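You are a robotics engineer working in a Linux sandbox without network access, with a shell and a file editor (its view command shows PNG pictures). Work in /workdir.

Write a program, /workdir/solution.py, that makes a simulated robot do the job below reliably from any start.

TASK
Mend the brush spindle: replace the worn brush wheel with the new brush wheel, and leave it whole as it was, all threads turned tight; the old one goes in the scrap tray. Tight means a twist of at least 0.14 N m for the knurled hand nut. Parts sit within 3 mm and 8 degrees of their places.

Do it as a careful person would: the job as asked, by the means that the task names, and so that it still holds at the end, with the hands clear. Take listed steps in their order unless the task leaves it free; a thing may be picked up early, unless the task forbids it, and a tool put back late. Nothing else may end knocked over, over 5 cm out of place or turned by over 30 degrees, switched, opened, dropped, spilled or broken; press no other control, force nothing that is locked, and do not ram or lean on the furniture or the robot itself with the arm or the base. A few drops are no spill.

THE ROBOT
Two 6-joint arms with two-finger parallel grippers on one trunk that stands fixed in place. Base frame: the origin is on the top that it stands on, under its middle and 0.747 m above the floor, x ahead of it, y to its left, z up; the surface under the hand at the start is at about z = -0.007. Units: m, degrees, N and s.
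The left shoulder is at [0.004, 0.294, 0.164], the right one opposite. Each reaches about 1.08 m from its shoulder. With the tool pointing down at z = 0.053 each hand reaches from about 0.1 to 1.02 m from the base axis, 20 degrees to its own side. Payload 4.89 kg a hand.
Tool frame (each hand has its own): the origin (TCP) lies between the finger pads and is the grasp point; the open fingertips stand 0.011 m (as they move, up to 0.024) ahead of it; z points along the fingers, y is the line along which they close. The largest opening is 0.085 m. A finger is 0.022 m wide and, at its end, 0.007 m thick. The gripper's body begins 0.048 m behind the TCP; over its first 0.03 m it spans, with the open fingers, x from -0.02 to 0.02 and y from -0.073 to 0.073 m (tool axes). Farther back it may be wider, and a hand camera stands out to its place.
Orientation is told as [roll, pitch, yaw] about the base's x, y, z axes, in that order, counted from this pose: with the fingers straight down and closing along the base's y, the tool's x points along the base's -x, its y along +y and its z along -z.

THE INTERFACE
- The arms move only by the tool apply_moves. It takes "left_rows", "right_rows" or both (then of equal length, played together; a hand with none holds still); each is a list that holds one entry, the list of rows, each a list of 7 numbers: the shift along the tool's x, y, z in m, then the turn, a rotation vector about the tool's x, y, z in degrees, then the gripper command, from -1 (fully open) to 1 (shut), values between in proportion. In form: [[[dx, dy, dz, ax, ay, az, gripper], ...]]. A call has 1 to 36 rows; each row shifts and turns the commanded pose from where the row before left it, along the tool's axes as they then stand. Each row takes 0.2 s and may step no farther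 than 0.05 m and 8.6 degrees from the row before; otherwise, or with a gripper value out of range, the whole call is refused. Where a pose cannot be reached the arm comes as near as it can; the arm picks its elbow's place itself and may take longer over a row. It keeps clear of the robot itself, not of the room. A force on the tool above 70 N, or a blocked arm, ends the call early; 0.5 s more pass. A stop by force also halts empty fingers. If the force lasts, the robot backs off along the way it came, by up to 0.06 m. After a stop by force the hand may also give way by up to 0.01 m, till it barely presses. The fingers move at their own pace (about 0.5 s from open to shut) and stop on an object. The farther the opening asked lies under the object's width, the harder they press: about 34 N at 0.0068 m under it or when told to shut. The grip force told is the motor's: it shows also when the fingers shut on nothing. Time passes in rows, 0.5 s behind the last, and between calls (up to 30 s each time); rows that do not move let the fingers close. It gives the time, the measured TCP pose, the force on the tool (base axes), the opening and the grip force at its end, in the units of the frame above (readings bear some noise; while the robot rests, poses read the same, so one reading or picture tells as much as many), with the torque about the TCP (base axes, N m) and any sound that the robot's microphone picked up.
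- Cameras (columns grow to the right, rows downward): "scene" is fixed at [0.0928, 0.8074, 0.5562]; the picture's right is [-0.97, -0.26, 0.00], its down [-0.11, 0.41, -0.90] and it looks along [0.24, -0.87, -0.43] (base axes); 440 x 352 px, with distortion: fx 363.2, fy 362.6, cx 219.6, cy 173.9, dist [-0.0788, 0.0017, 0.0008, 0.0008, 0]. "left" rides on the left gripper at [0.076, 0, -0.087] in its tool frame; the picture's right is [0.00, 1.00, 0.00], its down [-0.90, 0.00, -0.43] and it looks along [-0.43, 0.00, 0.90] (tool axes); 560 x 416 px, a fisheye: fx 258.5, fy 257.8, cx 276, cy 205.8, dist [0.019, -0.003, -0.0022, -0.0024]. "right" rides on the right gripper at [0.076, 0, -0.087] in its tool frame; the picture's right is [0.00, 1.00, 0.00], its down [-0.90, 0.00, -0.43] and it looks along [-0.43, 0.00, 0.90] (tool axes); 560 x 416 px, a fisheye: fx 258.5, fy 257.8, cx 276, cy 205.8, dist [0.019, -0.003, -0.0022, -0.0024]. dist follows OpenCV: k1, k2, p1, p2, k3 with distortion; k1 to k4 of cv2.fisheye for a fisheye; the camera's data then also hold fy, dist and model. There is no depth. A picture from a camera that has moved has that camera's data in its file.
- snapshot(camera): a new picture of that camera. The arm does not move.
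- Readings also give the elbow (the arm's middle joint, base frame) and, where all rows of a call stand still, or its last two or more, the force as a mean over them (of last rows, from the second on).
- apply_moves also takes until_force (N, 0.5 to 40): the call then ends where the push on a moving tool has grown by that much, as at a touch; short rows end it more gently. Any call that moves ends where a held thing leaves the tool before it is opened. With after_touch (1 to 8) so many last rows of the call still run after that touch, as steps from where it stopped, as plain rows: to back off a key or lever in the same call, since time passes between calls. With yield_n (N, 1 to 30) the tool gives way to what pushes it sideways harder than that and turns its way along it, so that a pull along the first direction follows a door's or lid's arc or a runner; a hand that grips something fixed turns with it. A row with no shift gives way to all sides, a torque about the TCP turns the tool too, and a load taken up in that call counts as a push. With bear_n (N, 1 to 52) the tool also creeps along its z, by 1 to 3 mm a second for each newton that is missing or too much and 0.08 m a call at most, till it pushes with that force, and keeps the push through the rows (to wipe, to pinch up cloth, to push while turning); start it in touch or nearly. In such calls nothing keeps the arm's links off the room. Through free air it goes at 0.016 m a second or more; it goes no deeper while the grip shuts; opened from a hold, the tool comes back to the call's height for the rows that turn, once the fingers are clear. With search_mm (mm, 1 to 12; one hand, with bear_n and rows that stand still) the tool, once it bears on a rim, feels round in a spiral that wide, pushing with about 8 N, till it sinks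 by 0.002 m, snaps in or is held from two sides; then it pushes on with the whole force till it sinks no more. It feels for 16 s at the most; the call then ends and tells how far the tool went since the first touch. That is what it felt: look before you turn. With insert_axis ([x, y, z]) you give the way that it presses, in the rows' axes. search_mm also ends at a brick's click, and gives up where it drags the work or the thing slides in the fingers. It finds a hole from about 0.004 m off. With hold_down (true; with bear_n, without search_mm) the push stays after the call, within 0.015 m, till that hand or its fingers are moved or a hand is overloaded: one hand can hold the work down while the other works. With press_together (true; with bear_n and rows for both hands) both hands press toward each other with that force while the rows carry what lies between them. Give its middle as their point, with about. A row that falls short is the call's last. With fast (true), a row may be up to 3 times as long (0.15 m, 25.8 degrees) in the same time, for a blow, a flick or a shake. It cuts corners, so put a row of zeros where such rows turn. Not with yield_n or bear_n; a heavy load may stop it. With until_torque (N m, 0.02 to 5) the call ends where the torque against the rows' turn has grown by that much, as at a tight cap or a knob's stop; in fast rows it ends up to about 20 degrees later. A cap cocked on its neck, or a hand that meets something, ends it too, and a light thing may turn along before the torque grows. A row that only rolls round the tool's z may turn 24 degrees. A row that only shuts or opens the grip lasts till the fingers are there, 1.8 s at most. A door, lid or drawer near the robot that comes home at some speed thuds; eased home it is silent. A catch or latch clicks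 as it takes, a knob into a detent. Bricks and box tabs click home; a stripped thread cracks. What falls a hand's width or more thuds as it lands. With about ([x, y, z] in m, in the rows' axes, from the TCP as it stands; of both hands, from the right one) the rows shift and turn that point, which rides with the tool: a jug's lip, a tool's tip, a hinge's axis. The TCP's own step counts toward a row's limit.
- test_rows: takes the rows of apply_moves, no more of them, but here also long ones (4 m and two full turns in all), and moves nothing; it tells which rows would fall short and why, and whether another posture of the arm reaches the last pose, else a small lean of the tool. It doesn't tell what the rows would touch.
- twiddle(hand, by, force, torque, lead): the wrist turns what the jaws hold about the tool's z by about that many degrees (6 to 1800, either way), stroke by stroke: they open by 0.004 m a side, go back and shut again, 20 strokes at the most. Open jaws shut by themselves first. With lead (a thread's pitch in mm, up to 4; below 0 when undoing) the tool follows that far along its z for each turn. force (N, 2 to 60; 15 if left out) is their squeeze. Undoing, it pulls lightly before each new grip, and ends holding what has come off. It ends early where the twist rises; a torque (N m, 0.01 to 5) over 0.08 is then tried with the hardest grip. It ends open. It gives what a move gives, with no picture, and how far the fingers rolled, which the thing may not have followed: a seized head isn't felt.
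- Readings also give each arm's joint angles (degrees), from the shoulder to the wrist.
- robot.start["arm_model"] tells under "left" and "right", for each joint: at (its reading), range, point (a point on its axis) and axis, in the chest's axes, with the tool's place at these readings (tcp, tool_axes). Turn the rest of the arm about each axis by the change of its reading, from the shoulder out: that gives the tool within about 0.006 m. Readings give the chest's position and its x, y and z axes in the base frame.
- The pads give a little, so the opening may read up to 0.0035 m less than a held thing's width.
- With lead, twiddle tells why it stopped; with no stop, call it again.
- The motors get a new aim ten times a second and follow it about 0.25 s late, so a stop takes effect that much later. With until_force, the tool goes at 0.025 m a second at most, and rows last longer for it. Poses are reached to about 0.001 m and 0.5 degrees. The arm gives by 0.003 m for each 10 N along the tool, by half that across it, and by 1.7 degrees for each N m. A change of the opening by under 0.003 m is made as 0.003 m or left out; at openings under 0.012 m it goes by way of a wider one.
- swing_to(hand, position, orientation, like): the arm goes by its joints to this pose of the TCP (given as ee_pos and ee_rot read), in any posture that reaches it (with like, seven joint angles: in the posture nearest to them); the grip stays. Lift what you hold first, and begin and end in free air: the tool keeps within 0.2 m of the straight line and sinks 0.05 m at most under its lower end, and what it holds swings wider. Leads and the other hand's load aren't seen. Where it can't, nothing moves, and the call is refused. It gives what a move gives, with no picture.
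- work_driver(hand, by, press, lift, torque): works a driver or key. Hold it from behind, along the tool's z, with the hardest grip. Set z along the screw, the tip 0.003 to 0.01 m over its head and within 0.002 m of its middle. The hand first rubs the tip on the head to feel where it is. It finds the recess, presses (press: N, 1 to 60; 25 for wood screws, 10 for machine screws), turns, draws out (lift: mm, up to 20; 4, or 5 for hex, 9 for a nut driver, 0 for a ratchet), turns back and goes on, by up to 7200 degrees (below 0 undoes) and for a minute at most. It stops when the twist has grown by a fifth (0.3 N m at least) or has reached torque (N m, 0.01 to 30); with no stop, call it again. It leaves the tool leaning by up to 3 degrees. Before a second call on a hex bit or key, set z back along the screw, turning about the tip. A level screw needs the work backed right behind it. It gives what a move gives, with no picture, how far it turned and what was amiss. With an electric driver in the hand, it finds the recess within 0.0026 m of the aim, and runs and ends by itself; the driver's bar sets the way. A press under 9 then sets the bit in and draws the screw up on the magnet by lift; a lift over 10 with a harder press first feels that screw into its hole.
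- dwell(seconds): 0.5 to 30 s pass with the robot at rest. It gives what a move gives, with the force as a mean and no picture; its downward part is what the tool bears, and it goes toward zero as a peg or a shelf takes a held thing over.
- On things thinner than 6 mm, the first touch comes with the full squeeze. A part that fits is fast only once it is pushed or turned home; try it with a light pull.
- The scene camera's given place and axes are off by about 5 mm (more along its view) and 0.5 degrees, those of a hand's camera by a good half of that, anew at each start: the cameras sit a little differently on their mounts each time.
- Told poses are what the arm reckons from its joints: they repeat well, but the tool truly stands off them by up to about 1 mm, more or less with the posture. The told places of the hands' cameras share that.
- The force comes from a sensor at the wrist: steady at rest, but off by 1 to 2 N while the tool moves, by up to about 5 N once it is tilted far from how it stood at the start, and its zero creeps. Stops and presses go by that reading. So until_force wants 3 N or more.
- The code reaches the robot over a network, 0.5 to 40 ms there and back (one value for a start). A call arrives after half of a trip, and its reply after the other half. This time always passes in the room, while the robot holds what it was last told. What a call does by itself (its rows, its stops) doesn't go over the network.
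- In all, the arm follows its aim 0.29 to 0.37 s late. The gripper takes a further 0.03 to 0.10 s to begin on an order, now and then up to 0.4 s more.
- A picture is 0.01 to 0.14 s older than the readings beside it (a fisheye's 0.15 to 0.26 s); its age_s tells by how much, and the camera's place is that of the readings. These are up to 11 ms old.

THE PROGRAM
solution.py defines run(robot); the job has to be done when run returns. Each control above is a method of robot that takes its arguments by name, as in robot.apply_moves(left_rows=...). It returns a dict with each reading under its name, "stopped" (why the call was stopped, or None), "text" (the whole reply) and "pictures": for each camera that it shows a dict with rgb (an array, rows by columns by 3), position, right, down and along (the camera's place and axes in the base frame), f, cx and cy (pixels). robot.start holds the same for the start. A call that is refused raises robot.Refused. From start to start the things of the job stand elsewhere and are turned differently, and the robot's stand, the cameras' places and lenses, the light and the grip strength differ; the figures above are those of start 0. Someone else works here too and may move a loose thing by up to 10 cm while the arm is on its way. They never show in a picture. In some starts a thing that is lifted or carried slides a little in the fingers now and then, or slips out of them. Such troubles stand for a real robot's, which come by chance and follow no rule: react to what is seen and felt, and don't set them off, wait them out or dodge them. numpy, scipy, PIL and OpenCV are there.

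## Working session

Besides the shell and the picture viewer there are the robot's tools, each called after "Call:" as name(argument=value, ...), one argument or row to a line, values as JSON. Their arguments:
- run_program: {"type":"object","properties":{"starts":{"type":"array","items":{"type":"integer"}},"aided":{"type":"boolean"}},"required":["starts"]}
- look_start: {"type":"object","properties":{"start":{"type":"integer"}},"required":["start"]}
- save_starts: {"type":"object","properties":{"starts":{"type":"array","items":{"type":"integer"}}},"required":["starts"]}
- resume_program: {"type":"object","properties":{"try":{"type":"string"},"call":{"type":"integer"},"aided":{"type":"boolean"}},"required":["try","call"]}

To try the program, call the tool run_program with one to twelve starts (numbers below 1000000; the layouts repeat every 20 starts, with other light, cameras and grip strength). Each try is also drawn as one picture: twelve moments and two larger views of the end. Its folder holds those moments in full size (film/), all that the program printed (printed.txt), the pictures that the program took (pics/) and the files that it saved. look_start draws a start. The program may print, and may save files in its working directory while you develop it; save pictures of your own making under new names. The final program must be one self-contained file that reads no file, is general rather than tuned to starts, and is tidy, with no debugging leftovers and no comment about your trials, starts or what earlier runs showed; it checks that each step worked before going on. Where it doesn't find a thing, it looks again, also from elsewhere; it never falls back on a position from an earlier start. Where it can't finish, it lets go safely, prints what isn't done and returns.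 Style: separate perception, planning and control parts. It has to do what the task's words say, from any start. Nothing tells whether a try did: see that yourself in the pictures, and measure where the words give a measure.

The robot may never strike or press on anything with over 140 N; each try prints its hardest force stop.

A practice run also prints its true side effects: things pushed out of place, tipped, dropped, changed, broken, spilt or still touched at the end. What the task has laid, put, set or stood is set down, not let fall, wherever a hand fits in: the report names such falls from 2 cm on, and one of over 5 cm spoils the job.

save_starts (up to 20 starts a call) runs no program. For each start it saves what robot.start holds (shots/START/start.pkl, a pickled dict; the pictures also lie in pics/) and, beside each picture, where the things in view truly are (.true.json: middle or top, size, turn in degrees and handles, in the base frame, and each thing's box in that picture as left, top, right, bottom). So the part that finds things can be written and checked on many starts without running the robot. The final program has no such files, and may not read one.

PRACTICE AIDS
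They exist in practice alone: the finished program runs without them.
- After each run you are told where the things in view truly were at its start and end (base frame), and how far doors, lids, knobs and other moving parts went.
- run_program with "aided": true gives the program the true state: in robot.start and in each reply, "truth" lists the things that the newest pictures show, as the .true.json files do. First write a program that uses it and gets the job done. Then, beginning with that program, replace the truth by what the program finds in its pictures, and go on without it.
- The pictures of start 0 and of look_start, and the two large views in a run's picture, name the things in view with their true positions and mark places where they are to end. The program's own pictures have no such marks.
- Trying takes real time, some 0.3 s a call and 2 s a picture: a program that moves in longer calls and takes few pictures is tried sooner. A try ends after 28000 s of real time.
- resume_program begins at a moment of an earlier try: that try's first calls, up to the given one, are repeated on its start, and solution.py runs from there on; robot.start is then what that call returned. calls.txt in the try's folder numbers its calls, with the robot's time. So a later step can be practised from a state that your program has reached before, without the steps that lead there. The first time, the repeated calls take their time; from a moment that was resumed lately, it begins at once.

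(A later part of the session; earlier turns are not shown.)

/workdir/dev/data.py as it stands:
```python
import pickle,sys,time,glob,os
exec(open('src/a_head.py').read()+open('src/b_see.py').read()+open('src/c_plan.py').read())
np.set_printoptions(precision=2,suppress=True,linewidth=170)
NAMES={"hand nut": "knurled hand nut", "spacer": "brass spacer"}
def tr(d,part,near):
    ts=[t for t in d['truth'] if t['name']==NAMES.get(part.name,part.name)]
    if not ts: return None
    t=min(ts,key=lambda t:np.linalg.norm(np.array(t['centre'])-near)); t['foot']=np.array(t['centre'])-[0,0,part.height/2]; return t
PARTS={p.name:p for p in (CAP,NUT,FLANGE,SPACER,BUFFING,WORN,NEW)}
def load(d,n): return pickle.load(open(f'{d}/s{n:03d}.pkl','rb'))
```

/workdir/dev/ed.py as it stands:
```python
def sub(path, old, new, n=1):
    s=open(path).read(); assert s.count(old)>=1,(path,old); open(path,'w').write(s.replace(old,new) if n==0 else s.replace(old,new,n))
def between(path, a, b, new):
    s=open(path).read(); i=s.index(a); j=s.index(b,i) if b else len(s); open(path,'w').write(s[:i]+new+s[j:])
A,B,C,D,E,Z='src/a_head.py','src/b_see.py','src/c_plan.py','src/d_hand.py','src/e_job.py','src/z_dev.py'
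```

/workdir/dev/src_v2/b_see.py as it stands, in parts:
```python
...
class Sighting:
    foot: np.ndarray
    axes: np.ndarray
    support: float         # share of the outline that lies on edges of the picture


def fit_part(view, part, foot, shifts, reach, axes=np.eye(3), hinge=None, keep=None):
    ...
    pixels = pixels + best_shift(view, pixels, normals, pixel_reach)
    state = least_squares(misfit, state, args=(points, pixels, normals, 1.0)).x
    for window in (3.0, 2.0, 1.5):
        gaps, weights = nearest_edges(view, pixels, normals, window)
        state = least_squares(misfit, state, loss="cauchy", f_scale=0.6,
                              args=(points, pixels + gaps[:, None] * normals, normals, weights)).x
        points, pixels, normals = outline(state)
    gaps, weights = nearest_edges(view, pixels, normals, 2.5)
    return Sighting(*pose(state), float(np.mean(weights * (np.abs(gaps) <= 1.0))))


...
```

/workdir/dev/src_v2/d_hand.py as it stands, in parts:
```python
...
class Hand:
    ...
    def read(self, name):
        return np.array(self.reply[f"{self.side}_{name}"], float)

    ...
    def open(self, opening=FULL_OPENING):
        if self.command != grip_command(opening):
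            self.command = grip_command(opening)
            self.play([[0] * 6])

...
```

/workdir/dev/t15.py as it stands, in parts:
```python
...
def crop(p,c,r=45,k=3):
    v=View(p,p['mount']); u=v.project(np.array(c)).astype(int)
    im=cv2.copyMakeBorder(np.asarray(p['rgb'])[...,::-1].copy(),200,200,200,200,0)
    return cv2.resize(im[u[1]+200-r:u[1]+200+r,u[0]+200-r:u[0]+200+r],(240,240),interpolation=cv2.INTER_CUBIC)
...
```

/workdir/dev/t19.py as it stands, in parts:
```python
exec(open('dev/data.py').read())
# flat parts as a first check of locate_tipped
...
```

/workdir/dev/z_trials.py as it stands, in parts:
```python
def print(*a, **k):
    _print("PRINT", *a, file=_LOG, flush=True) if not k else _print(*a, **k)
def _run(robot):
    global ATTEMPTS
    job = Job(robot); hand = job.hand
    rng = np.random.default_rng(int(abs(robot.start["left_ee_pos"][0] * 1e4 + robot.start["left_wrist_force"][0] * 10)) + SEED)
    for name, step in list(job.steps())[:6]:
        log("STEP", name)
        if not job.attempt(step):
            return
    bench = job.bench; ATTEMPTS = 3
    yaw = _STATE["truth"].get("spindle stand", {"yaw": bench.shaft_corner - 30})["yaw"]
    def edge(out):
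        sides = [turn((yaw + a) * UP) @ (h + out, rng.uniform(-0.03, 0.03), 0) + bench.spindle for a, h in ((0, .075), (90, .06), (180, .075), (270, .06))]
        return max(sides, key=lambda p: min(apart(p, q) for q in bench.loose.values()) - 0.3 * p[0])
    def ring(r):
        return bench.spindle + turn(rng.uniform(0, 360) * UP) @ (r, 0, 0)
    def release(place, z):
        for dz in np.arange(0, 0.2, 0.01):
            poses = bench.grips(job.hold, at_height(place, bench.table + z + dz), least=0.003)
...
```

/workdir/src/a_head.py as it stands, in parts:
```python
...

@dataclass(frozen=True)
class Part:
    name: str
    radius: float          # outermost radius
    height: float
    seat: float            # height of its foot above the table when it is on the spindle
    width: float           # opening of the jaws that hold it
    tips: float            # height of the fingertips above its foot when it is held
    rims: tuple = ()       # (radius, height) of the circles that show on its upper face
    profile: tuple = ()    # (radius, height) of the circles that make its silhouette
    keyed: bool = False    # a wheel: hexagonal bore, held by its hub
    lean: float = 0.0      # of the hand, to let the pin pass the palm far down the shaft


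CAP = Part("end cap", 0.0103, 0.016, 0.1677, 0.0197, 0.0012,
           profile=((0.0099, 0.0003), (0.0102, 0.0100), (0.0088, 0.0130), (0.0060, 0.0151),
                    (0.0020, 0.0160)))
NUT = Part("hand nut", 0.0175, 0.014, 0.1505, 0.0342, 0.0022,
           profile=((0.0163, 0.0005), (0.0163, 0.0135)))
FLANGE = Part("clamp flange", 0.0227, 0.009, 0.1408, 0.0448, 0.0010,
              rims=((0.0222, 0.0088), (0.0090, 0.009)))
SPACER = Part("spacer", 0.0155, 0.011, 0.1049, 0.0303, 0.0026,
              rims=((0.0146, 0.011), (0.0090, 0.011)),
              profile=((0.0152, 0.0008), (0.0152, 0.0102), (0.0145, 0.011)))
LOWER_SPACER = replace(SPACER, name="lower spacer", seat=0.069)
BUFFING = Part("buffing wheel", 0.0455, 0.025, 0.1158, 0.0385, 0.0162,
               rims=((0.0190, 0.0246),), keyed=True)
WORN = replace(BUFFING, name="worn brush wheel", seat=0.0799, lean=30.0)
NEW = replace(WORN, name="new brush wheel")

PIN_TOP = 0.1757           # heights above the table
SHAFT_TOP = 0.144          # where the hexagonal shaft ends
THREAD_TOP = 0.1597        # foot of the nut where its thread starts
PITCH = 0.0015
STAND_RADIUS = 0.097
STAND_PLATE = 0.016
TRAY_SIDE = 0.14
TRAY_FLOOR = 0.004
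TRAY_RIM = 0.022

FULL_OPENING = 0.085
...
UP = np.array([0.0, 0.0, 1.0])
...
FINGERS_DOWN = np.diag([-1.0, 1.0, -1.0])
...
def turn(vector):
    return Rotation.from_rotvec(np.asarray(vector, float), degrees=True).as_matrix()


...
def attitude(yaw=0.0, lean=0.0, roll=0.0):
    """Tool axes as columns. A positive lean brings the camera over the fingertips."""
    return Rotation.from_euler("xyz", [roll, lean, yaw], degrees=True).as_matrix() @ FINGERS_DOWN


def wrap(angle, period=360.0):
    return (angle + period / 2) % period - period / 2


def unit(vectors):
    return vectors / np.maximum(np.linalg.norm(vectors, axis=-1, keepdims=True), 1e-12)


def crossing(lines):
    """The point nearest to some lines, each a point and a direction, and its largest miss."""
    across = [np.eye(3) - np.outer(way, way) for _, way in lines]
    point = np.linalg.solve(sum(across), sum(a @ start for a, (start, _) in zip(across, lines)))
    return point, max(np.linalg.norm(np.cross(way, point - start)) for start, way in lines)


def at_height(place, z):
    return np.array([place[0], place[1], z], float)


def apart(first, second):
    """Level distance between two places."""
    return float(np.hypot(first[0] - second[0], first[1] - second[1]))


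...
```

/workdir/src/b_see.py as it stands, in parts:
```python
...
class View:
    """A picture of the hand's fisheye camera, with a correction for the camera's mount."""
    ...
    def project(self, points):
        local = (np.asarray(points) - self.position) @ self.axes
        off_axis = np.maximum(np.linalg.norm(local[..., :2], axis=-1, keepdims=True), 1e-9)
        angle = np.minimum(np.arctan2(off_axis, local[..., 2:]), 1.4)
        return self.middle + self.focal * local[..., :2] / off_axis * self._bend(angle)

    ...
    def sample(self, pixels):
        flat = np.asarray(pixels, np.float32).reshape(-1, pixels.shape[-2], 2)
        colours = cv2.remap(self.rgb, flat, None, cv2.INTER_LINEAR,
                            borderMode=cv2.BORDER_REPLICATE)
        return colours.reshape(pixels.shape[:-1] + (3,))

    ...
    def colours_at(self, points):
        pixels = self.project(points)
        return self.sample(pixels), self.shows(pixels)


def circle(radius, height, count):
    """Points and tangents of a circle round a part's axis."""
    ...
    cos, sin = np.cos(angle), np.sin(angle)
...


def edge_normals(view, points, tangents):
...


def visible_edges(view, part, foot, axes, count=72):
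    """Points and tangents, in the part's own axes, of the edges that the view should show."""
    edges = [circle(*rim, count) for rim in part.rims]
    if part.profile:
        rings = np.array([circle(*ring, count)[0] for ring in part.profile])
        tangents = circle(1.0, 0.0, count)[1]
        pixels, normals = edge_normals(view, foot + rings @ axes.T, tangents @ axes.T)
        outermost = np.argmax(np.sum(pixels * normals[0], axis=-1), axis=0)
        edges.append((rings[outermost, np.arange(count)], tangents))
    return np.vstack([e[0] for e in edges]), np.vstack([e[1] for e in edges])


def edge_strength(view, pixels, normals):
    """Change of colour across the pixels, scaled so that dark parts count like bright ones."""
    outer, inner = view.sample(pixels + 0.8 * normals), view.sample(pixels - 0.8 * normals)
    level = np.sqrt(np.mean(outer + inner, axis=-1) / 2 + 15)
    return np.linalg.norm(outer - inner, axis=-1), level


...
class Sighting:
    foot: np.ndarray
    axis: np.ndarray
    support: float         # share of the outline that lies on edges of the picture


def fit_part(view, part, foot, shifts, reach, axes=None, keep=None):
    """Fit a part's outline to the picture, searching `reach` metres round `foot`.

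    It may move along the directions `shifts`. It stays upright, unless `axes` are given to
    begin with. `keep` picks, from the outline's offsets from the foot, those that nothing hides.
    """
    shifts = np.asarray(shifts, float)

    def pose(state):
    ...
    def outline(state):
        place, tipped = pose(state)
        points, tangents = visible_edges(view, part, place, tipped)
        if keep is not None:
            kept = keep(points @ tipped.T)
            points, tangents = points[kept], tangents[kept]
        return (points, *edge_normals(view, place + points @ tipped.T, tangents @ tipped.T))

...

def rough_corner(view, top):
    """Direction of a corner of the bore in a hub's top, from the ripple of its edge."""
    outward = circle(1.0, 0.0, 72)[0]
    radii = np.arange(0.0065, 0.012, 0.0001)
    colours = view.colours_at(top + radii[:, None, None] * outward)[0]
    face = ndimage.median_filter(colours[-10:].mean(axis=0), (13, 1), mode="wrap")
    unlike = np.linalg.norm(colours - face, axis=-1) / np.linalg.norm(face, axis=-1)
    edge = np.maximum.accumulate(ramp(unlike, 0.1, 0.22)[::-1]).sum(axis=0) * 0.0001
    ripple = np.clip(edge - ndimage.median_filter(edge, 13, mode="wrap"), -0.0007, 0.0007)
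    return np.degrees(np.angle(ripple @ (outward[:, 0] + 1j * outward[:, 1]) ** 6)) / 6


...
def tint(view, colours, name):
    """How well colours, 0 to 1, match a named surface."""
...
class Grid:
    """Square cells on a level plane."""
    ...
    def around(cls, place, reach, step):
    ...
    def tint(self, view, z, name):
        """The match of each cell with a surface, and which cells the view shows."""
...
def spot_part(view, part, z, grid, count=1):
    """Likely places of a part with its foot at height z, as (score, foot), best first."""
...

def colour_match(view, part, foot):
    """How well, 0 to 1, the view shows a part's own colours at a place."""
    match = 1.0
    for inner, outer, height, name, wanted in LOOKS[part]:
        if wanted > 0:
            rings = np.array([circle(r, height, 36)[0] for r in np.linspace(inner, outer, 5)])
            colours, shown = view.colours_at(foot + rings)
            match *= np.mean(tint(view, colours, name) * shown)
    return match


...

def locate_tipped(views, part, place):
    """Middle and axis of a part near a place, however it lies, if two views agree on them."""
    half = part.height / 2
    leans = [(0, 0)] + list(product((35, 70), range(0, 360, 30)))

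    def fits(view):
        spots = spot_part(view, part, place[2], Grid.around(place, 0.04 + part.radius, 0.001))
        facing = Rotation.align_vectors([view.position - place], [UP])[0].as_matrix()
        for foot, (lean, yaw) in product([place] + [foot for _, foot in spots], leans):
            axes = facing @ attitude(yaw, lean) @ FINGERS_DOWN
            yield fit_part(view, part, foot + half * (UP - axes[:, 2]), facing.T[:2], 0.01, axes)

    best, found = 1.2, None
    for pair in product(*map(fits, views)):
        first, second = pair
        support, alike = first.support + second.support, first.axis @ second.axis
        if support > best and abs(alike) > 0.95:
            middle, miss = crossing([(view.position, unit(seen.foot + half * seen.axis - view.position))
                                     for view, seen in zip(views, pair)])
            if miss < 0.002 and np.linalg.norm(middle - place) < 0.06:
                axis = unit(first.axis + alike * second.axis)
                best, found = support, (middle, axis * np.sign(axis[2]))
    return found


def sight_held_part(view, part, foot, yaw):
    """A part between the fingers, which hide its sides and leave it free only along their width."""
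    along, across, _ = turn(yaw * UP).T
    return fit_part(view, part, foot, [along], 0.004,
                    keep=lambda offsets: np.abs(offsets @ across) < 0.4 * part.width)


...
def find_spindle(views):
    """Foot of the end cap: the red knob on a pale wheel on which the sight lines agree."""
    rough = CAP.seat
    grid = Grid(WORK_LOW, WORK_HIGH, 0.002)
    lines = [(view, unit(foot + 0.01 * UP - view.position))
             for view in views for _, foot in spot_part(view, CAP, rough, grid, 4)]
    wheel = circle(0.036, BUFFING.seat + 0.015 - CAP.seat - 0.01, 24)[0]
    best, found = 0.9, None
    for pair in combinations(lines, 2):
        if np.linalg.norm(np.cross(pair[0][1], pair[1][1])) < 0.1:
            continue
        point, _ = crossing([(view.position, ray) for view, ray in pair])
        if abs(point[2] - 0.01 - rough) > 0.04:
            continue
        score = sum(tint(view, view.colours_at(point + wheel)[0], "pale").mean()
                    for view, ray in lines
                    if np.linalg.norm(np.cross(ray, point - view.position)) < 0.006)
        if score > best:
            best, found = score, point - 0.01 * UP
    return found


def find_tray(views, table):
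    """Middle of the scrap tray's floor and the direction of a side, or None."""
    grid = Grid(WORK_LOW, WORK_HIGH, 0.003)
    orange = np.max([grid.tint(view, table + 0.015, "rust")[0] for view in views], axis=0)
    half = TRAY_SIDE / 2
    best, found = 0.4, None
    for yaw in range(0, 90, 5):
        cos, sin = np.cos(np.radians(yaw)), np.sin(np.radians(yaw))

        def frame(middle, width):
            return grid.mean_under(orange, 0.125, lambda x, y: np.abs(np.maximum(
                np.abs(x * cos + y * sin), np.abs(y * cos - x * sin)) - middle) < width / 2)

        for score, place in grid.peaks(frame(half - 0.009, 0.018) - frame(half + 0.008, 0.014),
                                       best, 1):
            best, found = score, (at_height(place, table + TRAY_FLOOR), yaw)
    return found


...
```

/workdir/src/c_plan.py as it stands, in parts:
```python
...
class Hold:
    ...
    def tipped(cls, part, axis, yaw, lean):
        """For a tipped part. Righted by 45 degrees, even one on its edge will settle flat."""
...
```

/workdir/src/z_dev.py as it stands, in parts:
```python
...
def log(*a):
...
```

```bash
cd /workdir; cat > dev/tr.sh <<'E'
# usage: tr.sh run fromcall lines
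sed -n "/^TRIAL.* call $2 /,/^RESULT/p" runs/$1/log.txt | grep "^TIPPED\|^NOTE table\|^PRINT\|^LIES\|shut_on\|STOP" | sed 's/stopped in row/r/; s/(left hand): the force on the tool changed by[^|{]*/force /; s/(left hand): //; s/; the commanded pose[^|{]*/ /; s/^\([0-9]*\) t[0-9.]* [a-z_>]*>\([a-z_]*>[a-z_]*\) /\1 \2 /; s/  */ /g; s/F \[[^]]*\] Tz [-0-9.]*//; s/NOTE //' | tr -d "'" | cut -c1-150 | head -$3; echo
E
sh dev/tr.sh 027_start35 182 9; sh dev/tr.sh 027_start35 649 14; sh dev/tr.sh 027_start36 456 10; sh dev/tr.sh 027_start36 661 8; sh dev/tr.sh 027_start37 1208 8; sh dev/tr.sh 027_start38 295 10; sh dev/tr.sh 027_start39 397 8; sh dev/tr.sh 027_start41 318 8;  sh dev/tr.sh 027_start41 466 6; sh dev/tr.sh 027_start38 620 22
```

```text
LIES None
table spacer snap 23 UNSEEN
TIPPED spacer [230.4 140.7 -9.0] 24 None None
TIPPED spacer [462.1 125.5 -9.0] 29 None truth [455 129 17] tilt 0 yaw 87.0
TIPPED spacer [204.5 248.4 -9.0] 31 None truth [391 118 66] tilt 0 yaw -127.0
TIPPED spacer [233.8 259.6 -9.0] 33 ([241.1 258.8 2.2], [0.74 -0.45 0.51]) truth [391 118 66] tilt 0 yaw -127.0
229 grip_roughly>feel [253.7 251.7 20.1] [0.1 29.9 -30.1]  op 0.048 0.1 STOP r 27 force 
230 shut_on>open [253.2 251.5 20.7] [0.1 30.0 -30.1]  op 0.0 32.4 
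TIPPED spacer [457.5 126.8 -9.0] 38 None truth [455 129 17] tilt 0 yaw 87.0

LIES truth [441 55 6] tilt 149 yaw 177.0
table clamp flange snap 133 UNSEEN
TIPPED clamp flange [510.0 240.8 -9.0] 134 None truth [441 55 6] tilt 149 yaw 177.0
TIPPED clamp flange [559.6 -212.9 -9.0] 139 ([598.2 -172.1 10.5], [-0.38 0.88 0.30]) truth [441 55 6] tilt 149 yaw 177.0
TIPPED clamp flange [438.2 57.8 -9.0] 144 ([441.2 55.7 6.0], [0.26 -0.31 0.92]) truth [441 55 6] tilt 149 yaw 177.0
699 grip_roughly>feel [444.1 51.8 28.8] [0.1 0.0 119.9]  op 0.0632 0.2 STOP r 26 force {stops so far: 1, the hardest at 70 N} 
700 shut_on>open [443.6 51.9 28.7] [-0.2 0.2 119.9]  op 0.0 31.8 {stops so far: 1, the hardest at 70 N} 
TIPPED clamp flange [561.1 -216.3 -9.0] 146 None truth [456 60 -4] tilt 180 yaw -162.0
TIPPED clamp flange [260.3 -33.7 -9.0] 148 None truth [456 60 -4] tilt 180 yaw -162.0
PRINT Setback: the clamp flange was not found where it can be gripped
TIPPED clamp flange [454.8 60.6 -9.0] 157 ([455.7 60.3 -4.8], [0.08 -0.05 1.00]) truth [456 60 -4] tilt 180 yaw -162.0
TIPPED clamp flange [559.2 -212.4 -9.0] 159 ([598.3 -171.9 11.2], [-0.39 0.87 0.29]) truth [456 60 -4] tilt 180 yaw -162.0
TIPPED clamp flange [590.2 -169.8 -9.0] 159 False truth [456 60 -4] tilt 180 yaw -162.0
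TIPPED clamp flange [455.0 60.7 -9.0] 164 ([455.8 60.4 -4.5], [0.03 -0.07 1.00]) truth [456 60 -4] tilt 180 yaw -162.0

LIES None
table buffing wheel snap 88 UNSEEN
TIPPED buffing wheel [390.8 379.7 -2.9] 89 None None
TIPPED buffing wheel [373.3 -106.7 -2.9] 94 ([368.3 -104.9 -1.5], [1.00 0.04 0.09]) None
TIPPED buffing wheel [371.1 -106.9 -2.9] 99 ([364.6 -116.5 10.7], [-0.24 -0.90 0.36]) None
PRINT Setback: the buffing wheel was not found where it can be gripped
TIPPED buffing wheel [373.3 -106.7 -2.9] 108 ([364.9 -109.4 5.0], [1.00 0.03 0.09]) None
TIPPED buffing wheel [371.4 -106.9 -2.9] 113 ([367.6 -104.6 -1.9], [1.00 0.02 0.08]) None
PRINT Setback: the buffing wheel was not found where it can be gripped
TIPPED buffing wheel [372.8 -106.7 -2.9] 122 ([364.5 -109.6 5.4], [1.00 0.01 0.10]) None

LIES truth [294 98 22] tilt 180 yaw -61.0
table spacer snap 142 UNSEEN
TIPPED spacer [328.9 237.0 -2.9] 143 None truth [294 98 22] tilt 180 yaw -61.0
TIPPED spacer [296.3 93.8 -2.9] 148 None truth [294 98 22] tilt 180 yaw -61.0
TIPPED spacer [452.4 223.5 -2.9] 150 ([445.6 218.6 19.3], [-0.40 -0.87 0.29]) None
703 shut_on>open [441.4 209.4 35.6] [0.0 -0.2 60.2]  op 0.0 25.8 
TIPPED spacer [438.3 259.7 -2.9] 152 None None
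TIPPED spacer [374.0 -113.9 -2.9] 154 None truth [356 84 71] tilt 0 yaw -139.0

LIES truth [446 204 12] tilt 90 yaw -123.0
table spacer snap 239 UNSEEN
TIPPED spacer [370.1 499.8 -2.7] 240 None None
TIPPED spacer [449.7 202.5 -2.7] 245 ([449.3 203.6 13.5], [-0.84 0.53 0.07]) truth [446 204 12] tilt 90 yaw -123.0
TIPPED spacer [524.0 710.6 -2.7] 247 None None
TIPPED spacer [448.9 202.8 -2.7] 252 None truth [446 204 12] tilt 90 yaw -123.0
PRINT Setback: the arm fell short of its goal
1262 let_go>move [517.3 735.0 120.9] [-2.6 -30.1 -0.2]  op 0.0849 0.0 STOP r 2 the held thing left the tool {stops so far: 2, the hardest at 253 N} 

LIES truth [350 73 9] tilt 125 yaw 22.0
table spacer snap 43 UNSEEN
TIPPED spacer [190.4 100.9 -6.3] 44 None None
TIPPED spacer [351.4 74.1 -6.3] 49 None truth [350 73 9] tilt 125 yaw 22.0
table spacer snap 51 UNSEEN
TIPPED spacer [335.4 157.1 98.6] 52 None truth [350 73 9] tilt 125 yaw 22.0
TIPPED spacer [350.4 73.8 -6.3] 57 None truth [350 73 9] tilt 125 yaw 22.0
TIPPED spacer [657.8 -466.0 -6.3] 57 False truth [350 73 9] tilt 125 yaw 22.0
table spacer snap 59 UNSEEN
TIPPED spacer [336.8 165.0 98.6] 60 None None

LIES truth [463 361 25] tilt 0 yaw 58.0
table spacer snap 61 UNSEEN
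TIPPED spacer [550.6 420.0 -0.5] 62 None truth [463 361 25] tilt 0 yaw 58.0
TIPPED spacer [469.8 364.8 -0.5] 67 None truth [463 361 25] tilt 0 yaw 58.0
table spacer snap 69 UNSEEN
TIPPED spacer [435.3 294.2 104.4] 70 None None
TIPPED spacer [468.1 364.5 -0.5] 75 None truth [463 361 25] tilt 0 yaw 58.0
PRINT Setback: the arm fell short of its goal

LIES truth [459 -13 15] tilt 34 yaw -55.0
table clamp flange snap 49 UNSEEN
TIPPED clamp flange [390.8 220.0 -1.0] 50 None truth [459 -13 15] tilt 34 yaw -55.0
PRINT Setback: the arm fell short of its goal
345 let_go>move [537.5 595.3 119.7] [-0.2 -29.8 14.9]  op 0.0853 0.1 STOP r 2 the held thing left the tool 
PRINT Setback: r 2 the held thing left the tool 
368 travel>move [539.9 595.4 92.4] [0.0 -30.1 15.0]  op 0.0853 0.1 STOP r 25 the force on the tool passed its limit at 70 N (the readings are from aft
PRINT Setback: r 25 the force on the tool passed its limit at 70 N (the readings are from after the stop) 

LIES truth [432 -3 29] tilt 21 yaw -106.0
table spacer snap 79 UNSEEN
TIPPED spacer [350.5 200.1 -1.0] 80 None truth [430 59 73] tilt 0 yaw -142.0
TIPPED spacer [438.3 -10.2 -1.0] 85 None truth [432 -3 29] tilt 21 yaw -106.0
PRINT Setback: the arm fell short of its goal
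TIPPED spacer [438.8 -10.3 -1.0] 95 None truth [432 -3 29] tilt 21 yaw -106.0

LIES truth [284 -21 22] tilt 17 yaw -75.0
table buffing wheel snap 128 UNSEEN
TIPPED buffing wheel [394.6 422.0 -6.3] 129 None truth [284 -21 22] tilt 17 yaw -75.0
TIPPED buffing wheel [286.3 -23.7 -6.3] 134 ([274.0 -23.8 14.8], [-0.83 0.55 0.05]) truth [284 -21 22] tilt 17 yaw -75.0
655 grip_roughly>feel [261.2 -16.4 50.7] [0.1 -0.1 -30.1]  op 0.0563 0.0 STOP r 22 force 
656 shut_on>open [261.5 -16.6 50.6] [-0.2 0.2 -30.0]  op 0.0 21.9 
table buffing wheel snap 136 [16.4 22.7 -115.8] sup 0.59 vs truth [52.9 195.4 -14.8] tilt 15 yaw -83.0
TIPPED buffing wheel [343.9 166.4 -6.3] 135 False truth [291 -29 21] tilt 15 yaw -83.0
TIPPED buffing wheel [287.4 -27.5 -6.3] 140 ([296.2 -20.2 0.8], [0.07 -0.53 0.84]) truth [291 -29 21] tilt 15 yaw -83.0
TIPPED buffing wheel [338.8 156.4 -6.3] 140 False truth [291 -29 21] tilt 15 yaw -83.0
TIPPED buffing wheel [651.1 -58.4 -6.3] 140 False truth [291 -29 21] tilt 15 yaw -83.0
table buffing wheel snap 142 [17.1 22.1 -115.8] sup 0.58 vs truth [53.6 194.9 -14.8] tilt 15 yaw -83.0
TIPPED buffing wheel [344.6 165.9 -6.3] 141 False truth [291 -29 21] tilt 15 yaw -83.0
table buffing wheel snap 143 [0.4 -5.9 -104.8] sup 0.55 vs truth [55.3 209.3 -3.8] tilt 15 yaw -83.0
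687 grip>move [345.3 181.5 93.6] [1.3 -0.2 75.0]  op 0.0851 1.2 STOP r 4 the force on the tool passed its limit at 83 N (the readings are from after t
PRINT Setback: r 4 the force on the tool passed its limit at 83 N (the readings are from after the stop) 
TIPPED buffing wheel [346.3 180.3 4.7] 143 False truth [291 -29 21] tilt 15 yaw -83.0
TIPPED buffing wheel [293.2 -32.2 -6.3] 148 None truth [291 -29 21] tilt 15 yaw -83.0
table buffing wheel snap 150 [10.6 26.8 -115.8] sup 0.60 vs truth [48.0 198.9 -14.8] tilt 15 yaw -83.0
TIPPED buffing wheel [339.0 169.9 -6.3] 149 False truth [291 -29 21] tilt 15 yaw -83.0
TIPPED buffing wheel [292.3 -32.4 -6.3] 154 ([283.3 -33.1 15.9], [0.99 -0.05 0.15]) truth [291 -29 21] tilt 15 yaw -83.0
729 grip_roughly>feel [300.8 -33.0 53.2] [0.1 30.1 0.2]  op 0.0573 0.0 STOP r 20 force {stops so far: 1, the hardest at 83 N} 
```

```bash
cd /workdir; cat > dev/t20.py <<'E'
import sys; sys.argv.append('x'); exec(open('dev/t15.py').read())
import re
def cases(pat='runs/027*'):
    for d in sorted(glob.glob(pat)):
        for l in open(d+'/log.txt'):
            m=re.match(r'TIPPED (.*?) \[(.*?)\] (\d+) (\S+)',l)
            if m and m[4]!='False':
                part=PARTS[m[1]]; place=np.array(m[2].split(),float)/1000; n=int(m[3]); P=[load(d,n),load(d,n+1)]
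                ts=[t for t in (tr(p,part,place) for p in P) if t and np.linalg.norm(np.array(t['centre'])-place)<0.05]
                yield d,n,part,place,P,(ts[0] if ts else None),m[4]!='None'
if len(sys.argv)==2:
    ims=[]; seen=set()
    for d,n,part,place,P,t,ok in cases():
        if t and (d,tuple(t['centre'])) not in seen and (not ok or part.keyed) and t['centre'][2]<0.05:
            seen.add((d,tuple(t['centre']))); print(d[5:],n,part.name,t['tilt'],[round(float(np.linalg.norm(p['position']-np.array(t['centre']))),2) for p in P])
            ims+=[cv2.resize(crop(p,t['centre'],110 if part.keyed else 60),(190,190)) for p in P]
    ims=(ims+[ims[0]*0]*24)[:24]
    cv2.imwrite('v/m.png',np.vstack([np.hstack(ims[i:i+6]) for i in range(0,24,6)]))
E
python3 dev/t20.py
```

```text
027_start35 29 spacer 0 [0.16, 0.15]
027_start35 93 new brush wheel 50 [0.13, 0.15]
027_start36 148 spacer 180 [0.14, 0.16]
027_start36 219 new brush wheel 180 [0.17, 0.15]
027_start36 282 new brush wheel 180 [0.17, 0.15]
027_start36 293 new brush wheel 180 [0.17, 0.15]
027_start37 129 new brush wheel 176 [0.17, 0.15]
027_start37 140 new brush wheel 176 [0.17, 0.15]
027_start37 155 new brush wheel 176 [0.17, 0.15]
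027_start37 166 new brush wheel 176 [0.17, 0.15]
027_start37 181 new brush wheel 176 [0.17, 0.15]
027_start37 192 new brush wheel 176 [0.17, 0.15]
027_start37 203 spacer 0 [0.14, 0.16]
027_start37 252 spacer 90 [0.17, 0.16]
027_start38 49 spacer 125 [0.17, 0.15]
027_start38 134 buffing wheel 17 [0.15, 0.14]
027_start38 140 buffing wheel 15 [0.16, 0.15]
027_start38 161 buffing wheel 0 [0.16, 0.16]
027_start39 67 spacer 0 [0.16, 0.15]
027_start39 111 new brush wheel 170 [0.15, 0.18]
027_start39 121 new brush wheel 171 [0.18, 0.15]
027_start39 162 new brush wheel 180 [0.18, 0.15]
027_start39 173 new brush wheel 180 [0.18, 0.15]
027_start41 85 spacer 21 [0.16, 0.14]
027_start41 142 buffing wheel 15 [0.15, 0.15]
```

View /workdir/v/m.png

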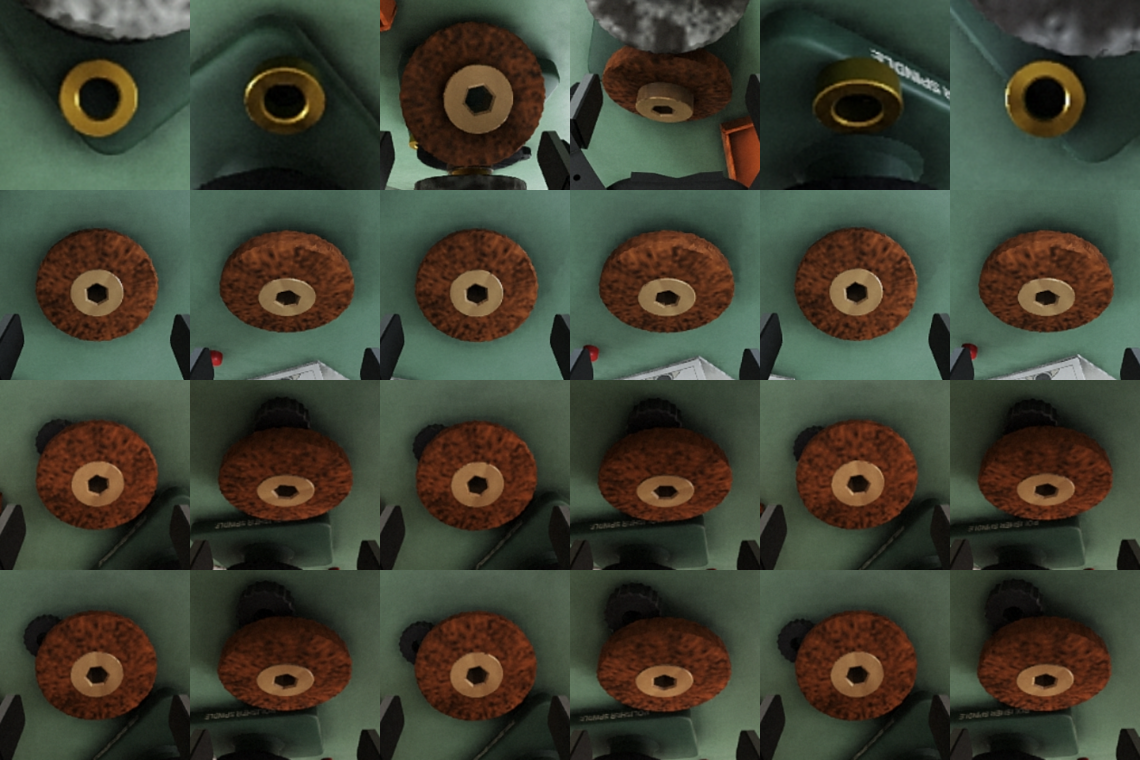

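```bash
cd /workdir; python3 - <<'E'
exec(open('dev/ed.py').read())
between(B,"def locate_tipped","def sight_held_part",'''def tipped_fits(view, part, middle):
    """The ways in which a part may lie with its middle near a place, by one view."""
    facing = Rotation.align_vectors([view.position - middle], [UP])[0].as_matrix()
    for lean, yaw in [(0, 0), *product((35, 70), range(0, 360, 30))]:
        axes = facing @ attitude(yaw, lean) @ FINGERS_DOWN
        seen = fit_part(view, part, middle - axes[:, 2] * part.height / 2, facing.T, 0.01, axes)
        if seen.support > 0.52 and colour_match(view, part, seen.foot, seen.axes) > 0.2:
            yield seen


def locate_tipped(views, part, place):
    """Middle and axis of a part near a place, however it lies, if two views agree on them."""
    def sight_lines(points):
        return [(view.position, unit(point - view.position)) for view, point in zip(views, points)]

    grid = Grid.around(place, 0.05 + part.radius, 0.001)
    tops = [foot + part.height * UP for view in views
            for _, foot in spot_part(view, part, place[2], grid)]
    if len(tops) < 2:
        return None
    rough = crossing(sight_lines(tops))[0] - part.height / 2 * UP
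    best, found = 0.0, None
    for pair in product(*(tipped_fits(view, part, rough) for view in views)):
        first, second = (seen.axes[:, 2] for seen in pair)
        middle, miss = crossing(sight_lines(seen.foot + seen.axes[:, 2] * part.height / 2
                                            for seen in pair))
        support = sum(seen.support for seen in pair)
        if support > best and abs(first @ second) > 0.95 and miss < 0.002:
            axis = unit(first + (first @ second) * second)
            best, found = support, (middle, axis * np.sign(axis[2]))
    return found


''')
sub(B,'''def colour_match(view, part, foot):''','''def colour_match(view, part, foot, axes=np.eye(3)):''')
sub(B,"view.colours_at(foot + rings)","view.colours_at(foot + rings @ axes.T)")
sub(B,"    axis: np.ndarray\n","    axes: np.ndarray\n")
sub(B,'''    place, tipped = pose(state)
    return Sighting(place, tipped[:, 2], float(''','''    return Sighting(*pose(state), float(''')
E
cat > dev/t21.py <<'E'
import sys; PAT=sys.argv[1] if len(sys.argv)>1 else 'runs/027*'; sys.argv+=['y','z']; exec(open('dev/t20.py').read())
seen=set(); neg=0; fp=0
for d,n,part,place,P,t,ok in cases(PAT):
    key=(d,part.name,tuple(t['centre']) if t else tuple(np.round(place/0.02)))
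    if key in seen: continue
    seen.add(key); t0=time.time()
    r=locate_tipped([View(p,p['mount']) for p in P],part,place)
    if t or r: print(d[-2:],n,part.name[:7],'TRUE %d z%d'%(t['tilt'],t['centre'][2]*1000) if t else 'FALSE',r and (((r[0]-t['centre']) if t else r[0])*1000,round(np.degrees(np.arccos(r[1][2])))),round(time.time()-t0))
    neg+=not t
print('negatives',neg)
E
python3 dev/t21.py | sed 's/array//'
```

```text
35 29 spacer TRUE 0 z17 (([ 0.1 ,  0.8 , -0.13]), 2) 2
35 33 spacer FALSE (([203.69, 243.1 ,  -6.42]), 34) 2
35 53 spacer FALSE (([174.97, 290.03, -18.36]), 29) 2
35 93 new bru TRUE 50 z33 (([  0.56,   1.17, -12.01]), 25) 1
35 144 clamp f TRUE 149 z6 (([-0.42,  0.66,  1.29]), 31) 1
35 148 clamp f FALSE (([289.22, -81.04, -56.02]), 86) 1
35 157 clamp f TRUE 180 z-4 (([-0.06,  0.28, -0.26]), 3) 1
36 94 buffing FALSE (([ 371.44, -100.07,   23.49]), 16) 1
36 148 spacer TRUE 180 z22 (([-1.04,  0.43, -1.12]), 11) 2
36 150 spacer FALSE (([455.08, 216.78,  11.88]), 71) 2
36 219 new bru TRUE 180 z9 (([ 0.84,  0.68, -2.32]), 6) 1
36 230 new bru FALSE (([481.1 , 226.32,   6.8 ]), 4) 1
36 282 new bru TRUE 180 z9 (([0.34, 0.86, 4.85]), 6) 1
36 293 new bru TRUE 180 z9 (([0.39, 0.96, 4.11]), 6) 1
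37 65 clamp f FALSE (([ 578.37,   75.46, -135.72]), 75) 1
37 129 new bru TRUE 176 z10 (([-4.38,  0.47, 12.03]), 4) 1
37 140 new bru TRUE 176 z10 (([-4.3 ,  0.95, 12.46]), 5) 1
37 155 new bru TRUE 176 z11 (([7.08, 2.66, 8.18]), 56) 1
37 166 new bru TRUE 176 z10 (([7.23, 2.11, 9.57]), 58) 1
37 181 new bru TRUE 176 z10 (([-4.69, -0.38, 12.6 ]), 10) 1
37 192 new bru TRUE 176 z10 (([7.6 , 2.1 , 8.47]), 55) 1
37 203 spacer TRUE 0 z22 (([ 0.87, -0.24, -1.25]), 10) 2
37 224 spacer TRUE 180 z2 (([ 0.58, -0.21, -1.51]), 9) 2
37 245 spacer TRUE 90 z12 (([0.62, 0.26, 1.18]), 29) 2
38 49 spacer TRUE 125 z9 (([-0.48,  0.99, -0.54]), 63) 2
38 134 buffing TRUE 17 z22 (([ 5.21, -1.27, -6.94]), 18) 1
38 140 buffing TRUE 15 z21 (([ 2.83, -0.47, -4.63]), 17) 1
38 161 buffing TRUE 0 z10 (([0.27, 0.42, 1.16]), 18) 1
38 183 clamp f TRUE 34 z10 (([-0.3 ,  0.74, -0.28]), 33) 1
39 29 clamp f TRUE 31 z14 (([0.84, 0.26, 0.24]), 31) 2
39 42 spacer TRUE 90 z14 None 2
39 67 spacer TRUE 0 z25 (([0.23, 0.26, 2.97]), 45) 2
39 111 new bru TRUE 170 z15 (([0.55, 0.4 , 8.4 ]), 12) 1
39 121 new bru TRUE 171 z14 (([ 0.78,  0.76, -0.75]), 13) 1
39 136 new bru FALSE (([305.26, 335.16,  18.73]), 6) 1
39 147 new bru FALSE (([302.97, 327.05,  19.54]), 6) 1
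39 162 new bru TRUE 180 z12 (([-0.72,  0.04,  6.43]), 5) 1
39 173 new bru TRUE 180 z12 (([-0.42,  0.24,  5.71]), 6) 1
39 204 clamp f FALSE (([293.78, 338.34,  19.32]), 4) 2
39 221 clamp f FALSE (([294.5 , 341.18,  19.56]), 7) 2
41 72 spacer TRUE 90 z14 None 2
41 85 spacer TRUE 21 z29 (([ 0.47, -0.55,  0.19]), 20) 2
41 98 spacer FALSE (([523.26, 529.29,  22.06]), 87) 2
41 142 buffing TRUE 15 z26 (([ 0.74,  0.01, -0.3 ]), 15) 1
negatives 72
```

```bash
cd /workdir; python3 - <<'E'
exec(open('dev/ed.py').read())
between(B,"def fit_part","def rough_corner",'''def fit_part(views, part, foot, shifts, reach, axes=None, keep=None):
    """Fit a part's outline to some pictures, searching `reach` metres round `foot`.

    It may move along the directions `shifts`. It stays upright, unless `axes` are given to
    begin with. `keep` picks, from the outline's offsets from the foot, those that nothing hides.
    """
    shifts = np.asarray(shifts, float)

    def pose(state):
        place = foot + state[:len(shifts)] @ shifts / 1000
        if axes is None:
            return place, np.eye(3)
        tipped = axes @ turn([*state[-2:], 0.0])
        return place + (axes - tipped)[:, 2] * part.height, tipped

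    def outlines(state):
        place, tipped = pose(state)
        for view in views:
            points, tangents = visible_edges(view, part, place, tipped)
            if keep is not None:
                kept = keep(points @ tipped.T)
                points, tangents = points[kept], tangents[kept]
            yield Outline(view, points,
                          *edge_normals(view, place + points @ tipped.T, tangents @ tipped.T))

    def misfit(state, targets):
        place, tipped = pose(state)
        return np.concatenate([target.gaps(place, tipped) * target.weights for target in targets]
                              + [0.02 * state])

    state = np.zeros(len(shifts) + 2 * (axes is not None))
    drawn = [outline.shifted_onto_edges(reach / np.linalg.norm(foot - outline.view.position))
             for outline in outlines(state)]
    state = least_squares(misfit, state, args=[drawn]).x
    for window in (3.0, 2.0, 1.5):
        state = least_squares(misfit, state, loss="cauchy", f_scale=0.6,
                              args=[[outline.snapped(window) for outline in drawn]]).x
        drawn = list(outlines(state))
    support = [np.mean(target.weights * (np.abs(target.gaps(*pose(state))) < 1.1))
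               for target in (outline.snapped(2.5) for outline in drawn)]
    return Sighting(*pose(state), float(np.mean(support)))


''')
between(B,"def edge_strength","@dataclass\nclass Sighting",'''@dataclass
class Outline:
    """Points on a part's edges and their pixels in one view."""
    view: View
    points: np.ndarray
    pixels: np.ndarray
    normals: np.ndarray
    weights: np.ndarray = 1.0

    def gaps(self, foot, axes):
        """How far off the pixels, across the edges, the points are with the part in a pose."""
        offsets = self.view.project(foot + self.points @ axes.T) - self.pixels
        return np.sum(offsets * self.normals, axis=1)

    def edge_strength(self, offsets):
        """Change of colour across the outline, and a level that puts dark and bright on a par."""
        outer, inner = (self.view.sample(self.pixels + offsets + side * self.normals)
                        for side in (0.8, -0.8))
        level = np.sqrt(np.mean(outer + inner, axis=-1) / 2 + 15)
        return np.linalg.norm(outer - inner, axis=-1), level

    def shifted_onto_edges(self, radians):
        """The outline, moved as a whole to where it lies best on the picture's edges."""
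        reach = min(60, round(radians * self.view.focal[0]))
        steps = np.arange(-reach, reach + 0.5)
        shifts = np.stack(np.meshgrid(steps, steps), axis=-1).reshape(-1, 1, 2)
        change, level = self.edge_strength(shifts)
        best = np.argmax(np.tanh(change / level / 3.0).mean(axis=1))
        return replace(self, pixels=self.pixels + shifts[best])

    def snapped(self, reach):
        """The outline with each pixel on the strongest edge nearby, weighted by its contrast."""
        steps = np.arange(-reach - 0.25, reach + 0.3, 0.25)
        change, level = self.edge_strength(steps[:, None, None] * self.normals)
        inner = change[1:-1]
        peaks = np.where((inner >= change[:-2]) & (inner >= change[2:]), inner, 0.0)
        best = np.argmax(peaks * np.exp(-0.5 * (steps[1:-1, None] / reach) ** 2), axis=0)
        columns = np.arange(len(self.pixels))
        contrast = peaks[best, columns] / level[best + 1, columns]
        return replace(self, pixels=self.pixels + steps[best + 1, None] * self.normals,
                       weights=np.clip(contrast - 0.4, 0.0, 1.0))


''')
sub(B,'''    edges = [circle(*rim, count) for rim in part.rims]
''','''    from_above = (view.position - foot) @ axes[:, 2] > part.height / 2
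    edges = [circle(radius, height if from_above else part.height - height, count)
             for radius, height in part.rims]
''')
sub(B,"fit_part(view, ","fit_part([view], ",0)
between(B,"def tipped_fits","def sight_held_part",'''def locate_tipped(views, part, place):
    """A part near a place, however it lies, from views of several sides; or None."""
    grid = Grid.around(place, 0.05 + part.radius, 0.001)
    lines = [(view.position, unit(foot + part.height * UP - view.position))
             for view in views for _, foot in spot_part(view, part, place[2], grid)]
    if len(lines) < 2:
        return None
    top, fits = crossing(lines), []
    for lean, yaw in [(0, 0), *product((25, 50) if part.keyed else (30, 60, 90), range(0, 360, 20))]:
        axes = attitude(yaw, lean) @ FINGERS_DOWN
        foot = top - (axes[:, 2] + UP) * part.height / 2
        fits.append(fit_part(views, part, foot, np.eye(3), 0.012, axes))
    seen = max(fits, key=lambda seen: seen.support)
    seen = fit_part(views, part, seen.foot, np.eye(3), 0.001, seen.axes)
    seen.match = np.mean([colour_match(view, part, seen.foot, seen.axes) for view in views])
    return seen


''')
sub(B,"point, _ = crossing(","point = crossing(")
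between(A,"def crossing","def at_height",'''def crossing(lines):
    """The point nearest to some lines, each a point and a direction."""
    across = [np.eye(3) - np.outer(way, way) for _, way in lines]
    return np.linalg.solve(sum(across), sum(a @ start for a, (start, _) in zip(across, lines)))


''')
E
cat > dev/t21.py <<'E'
import sys; PAT=sys.argv[1] if len(sys.argv)>1 else 'runs/027*'; sys.argv+=['y','z']; exec(open('dev/t20.py').read())
seen=set(); neg=[]
for d,n,part,place,P,t,ok in cases(PAT):
    key=(d,part.name,tuple(t['centre']) if t else tuple(np.round(place/0.02)))
    if key in seen or (t and part.keyed and t['tilt']>90): continue
    seen.add(key); t0=time.time()
    r=locate_tipped([View(p,p['mount']) for p in P],part,place)
    mid=r and r.foot+r.axes[:,2]*part.height/2
    if t: print(d[-2:],n,part.name[:7],'TRUE %d z%d'%(t['tilt'],t['centre'][2]*1000),r and f"{(mid-t['centre'])*1000} tilt {np.degrees(np.arccos(r.axes[2,2])):.0f} sup {r.support:.2f} col {r.match:.2f}",round(time.time()-t0))
    elif r: neg.append((round(r.support,2),round(float(r.match),2),d[-2:],n,part.name[:3]))
print(sorted(neg)[::-1][:16])
E
python3 dev/t21.py | sed 's/array//'
```

```text
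35 29 spacer TRUE 0 z17 [ 0.07  0.77 -0.18] tilt 3 sup 0.79 col 0.97 5
35 93 new bru TRUE 50 z33 [ 0.65  1.42 -6.34] tilt 31 sup 0.55 col 0.66 2
35 144 clamp f TRUE 149 z6 [-1.01  1.35 -0.84] tilt 37 sup 0.78 col 0.99 3
35 157 clamp f TRUE 180 z-4 [ 0.    0.26 -2.61] tilt 9 sup 0.76 col 0.96 3
36 148 spacer TRUE 180 z22 [-0.45  0.41  0.76] tilt 2 sup 0.83 col 0.89 5
37 203 spacer TRUE 0 z22 [ 1.28 -0.14  1.18] tilt 1 sup 0.80 col 0.96 5
37 224 spacer TRUE 180 z2 [0.93 0.05 0.58] tilt 3 sup 0.81 col 0.98 4
37 245 spacer TRUE 90 z12 [ 1.82 -0.45  0.93] tilt 88 sup 0.77 col 0.92 4
38 49 spacer TRUE 125 z9 [-0.42  0.75 -0.28] tilt 61 sup 0.76 col 0.99 4
38 134 buffing TRUE 17 z22 [ 5.82 12.67  4.29] tilt 46 sup 0.53 col 0.50 2
38 140 buffing TRUE 15 z21 [-0.66  0.06 -0.5 ] tilt 14 sup 0.81 col 0.81 2
38 161 buffing TRUE 0 z10 [-1.02  0.44  0.31] tilt 0 sup 0.87 col 0.90 2
38 183 clamp f TRUE 34 z10 [-0.05  0.69 -0.79] tilt 35 sup 0.88 col 1.00 3
39 29 clamp f TRUE 31 z14 [ 0.96 -0.   -0.15] tilt 32 sup 0.85 col 1.00 4
39 42 spacer TRUE 90 z14 [ 1.44 -1.65  0.94] tilt 95 sup 0.73 col 0.99 5
39 67 spacer TRUE 0 z25 [0.6  0.38 0.05] tilt 1 sup 0.88 col 0.97 5
41 72 spacer TRUE 90 z14 [ 0.87  0.34 -0.08] tilt 90 sup 0.91 col 0.79 5
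41 85 spacer TRUE 21 z29 [ 0.6  -0.53  0.17] tilt 21 sup 0.91 col 0.82 5
41 142 buffing TRUE 15 z26 [ 0.01 -0.67  0.48] tilt 16 sup 0.85 col 0.91 2
[(1.0, 0.94, '39', 147, 'new'), (1.0, 0.92, '36', 230, 'new'), (0.97, 0.94, '39', 136, 'new'), (0.83, 0.93, '36', 94, 'buf'), (0.76, 0.51, '41', 126, 'han'), (0.7, 0.87, '35', 148, 'cla'), (0.65, 0.99, '37', 65, 'cla'), (0.63, 0.44, '36', 152, 'spa'), (0.63, 0.09, '39', 204, 'cla'), (0.6, 0.46, '35', 53, 'spa'), (0.59, 0.39, '36', 174, 'spa'), (0.57, 0.4, '36', 150, 'spa'), (0.57, 0.09, '39', 221, 'cla'), (0.57, 0.0, '36', 161, 'spa'), (0.56, 0.3, '35', 42, 'spa'), (0.56, 0.06, '39', 70, 'spa')]
```

```bash
cd /workdir; python3 - <<'E'
exec(open('dev/ed.py').read())
sub(B,'''    seen.match = np.mean([colour_match(view, part, seen.foot, seen.axes) for view in views])
    return seen
''','''    match = np.mean([colour_match(view, part, seen.foot, seen.axes) for view in views])
    near = apart(seen.foot, place) < 0.05 and -0.006 < seen.foot[2] - place[2] < 0.05
    return seen if near and seen.support > 0.68 and match > 0.6 else None
''')
sub(B,"np.eye(3), 0.012, axes))","np.eye(3), 0.4 * part.width, axes))")
sub(A,'''STAND_RADIUS = 0.097
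STAND_PLATE = 0.016
''','''PLATE_SIDES = np.array([0.15, 0.12])                   # of the spindle's stand
PLATE_TOP = 0.016
''')
sub(A,'''def at_height(''','''def rectangle(sides, yaw):
    """Points along a level rectangle round the origin."""
    steps = np.linspace(-0.5, 0.5, 11)
    points = [(x, y) for x, y in product(steps, steps) if max(abs(x), abs(y)) == 0.5]
    return np.multiply(points, sides) @ turn(yaw * UP).T[:2]


def at_height(''')
sub(B,'''def find_tray(''','''def plate_yaw(views, spindle):
    """Direction of the long sides of the stand's plate, which is a darker green than the mat."""
    def brightness(yaw):
        points = spindle + rectangle(PLATE_SIDES - 0.01, yaw) + PLATE_TOP * UP
        colours = [view.colours_at(points)[0] for view in views]
        return np.mean(np.max([tint(view, seen, "mat") * seen.mean(axis=-1) / view.mat_level
                               for view, seen in zip(views, colours)], axis=0))

    return min(range(0, 180, 2), key=brightness)


def find_tray(''')
E
cat > dev/t22.py <<'E'
exec(open('dev/data.py').read().replace("+open('src/c_plan.py').read()",""))
out=[]
for d in sorted(glob.glob('runs/02[56]*')):
    P=[load(d,n) for n in range(14)]; q=[p for p in P if p['spindle'] is not None]
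    if not q: continue
    q=q[0]; V=[View(p,q['mount']) for p in P[:3]]
    t=[t for p in P for t in p['truth'] if t['name']=='spindle stand'][0]
    out.append(round(wrap(plate_yaw(V,q['spindle'])-t['yaw'],180)))
print(out)
E
python3 dev/t22.py
```

```text
[3, 1, 0, 0, -3, 6, 0, 3, 3, 3, 0, -1, -1, 7, 1, -1, 2, -1, 2, 5, 1, 1, -1]
```

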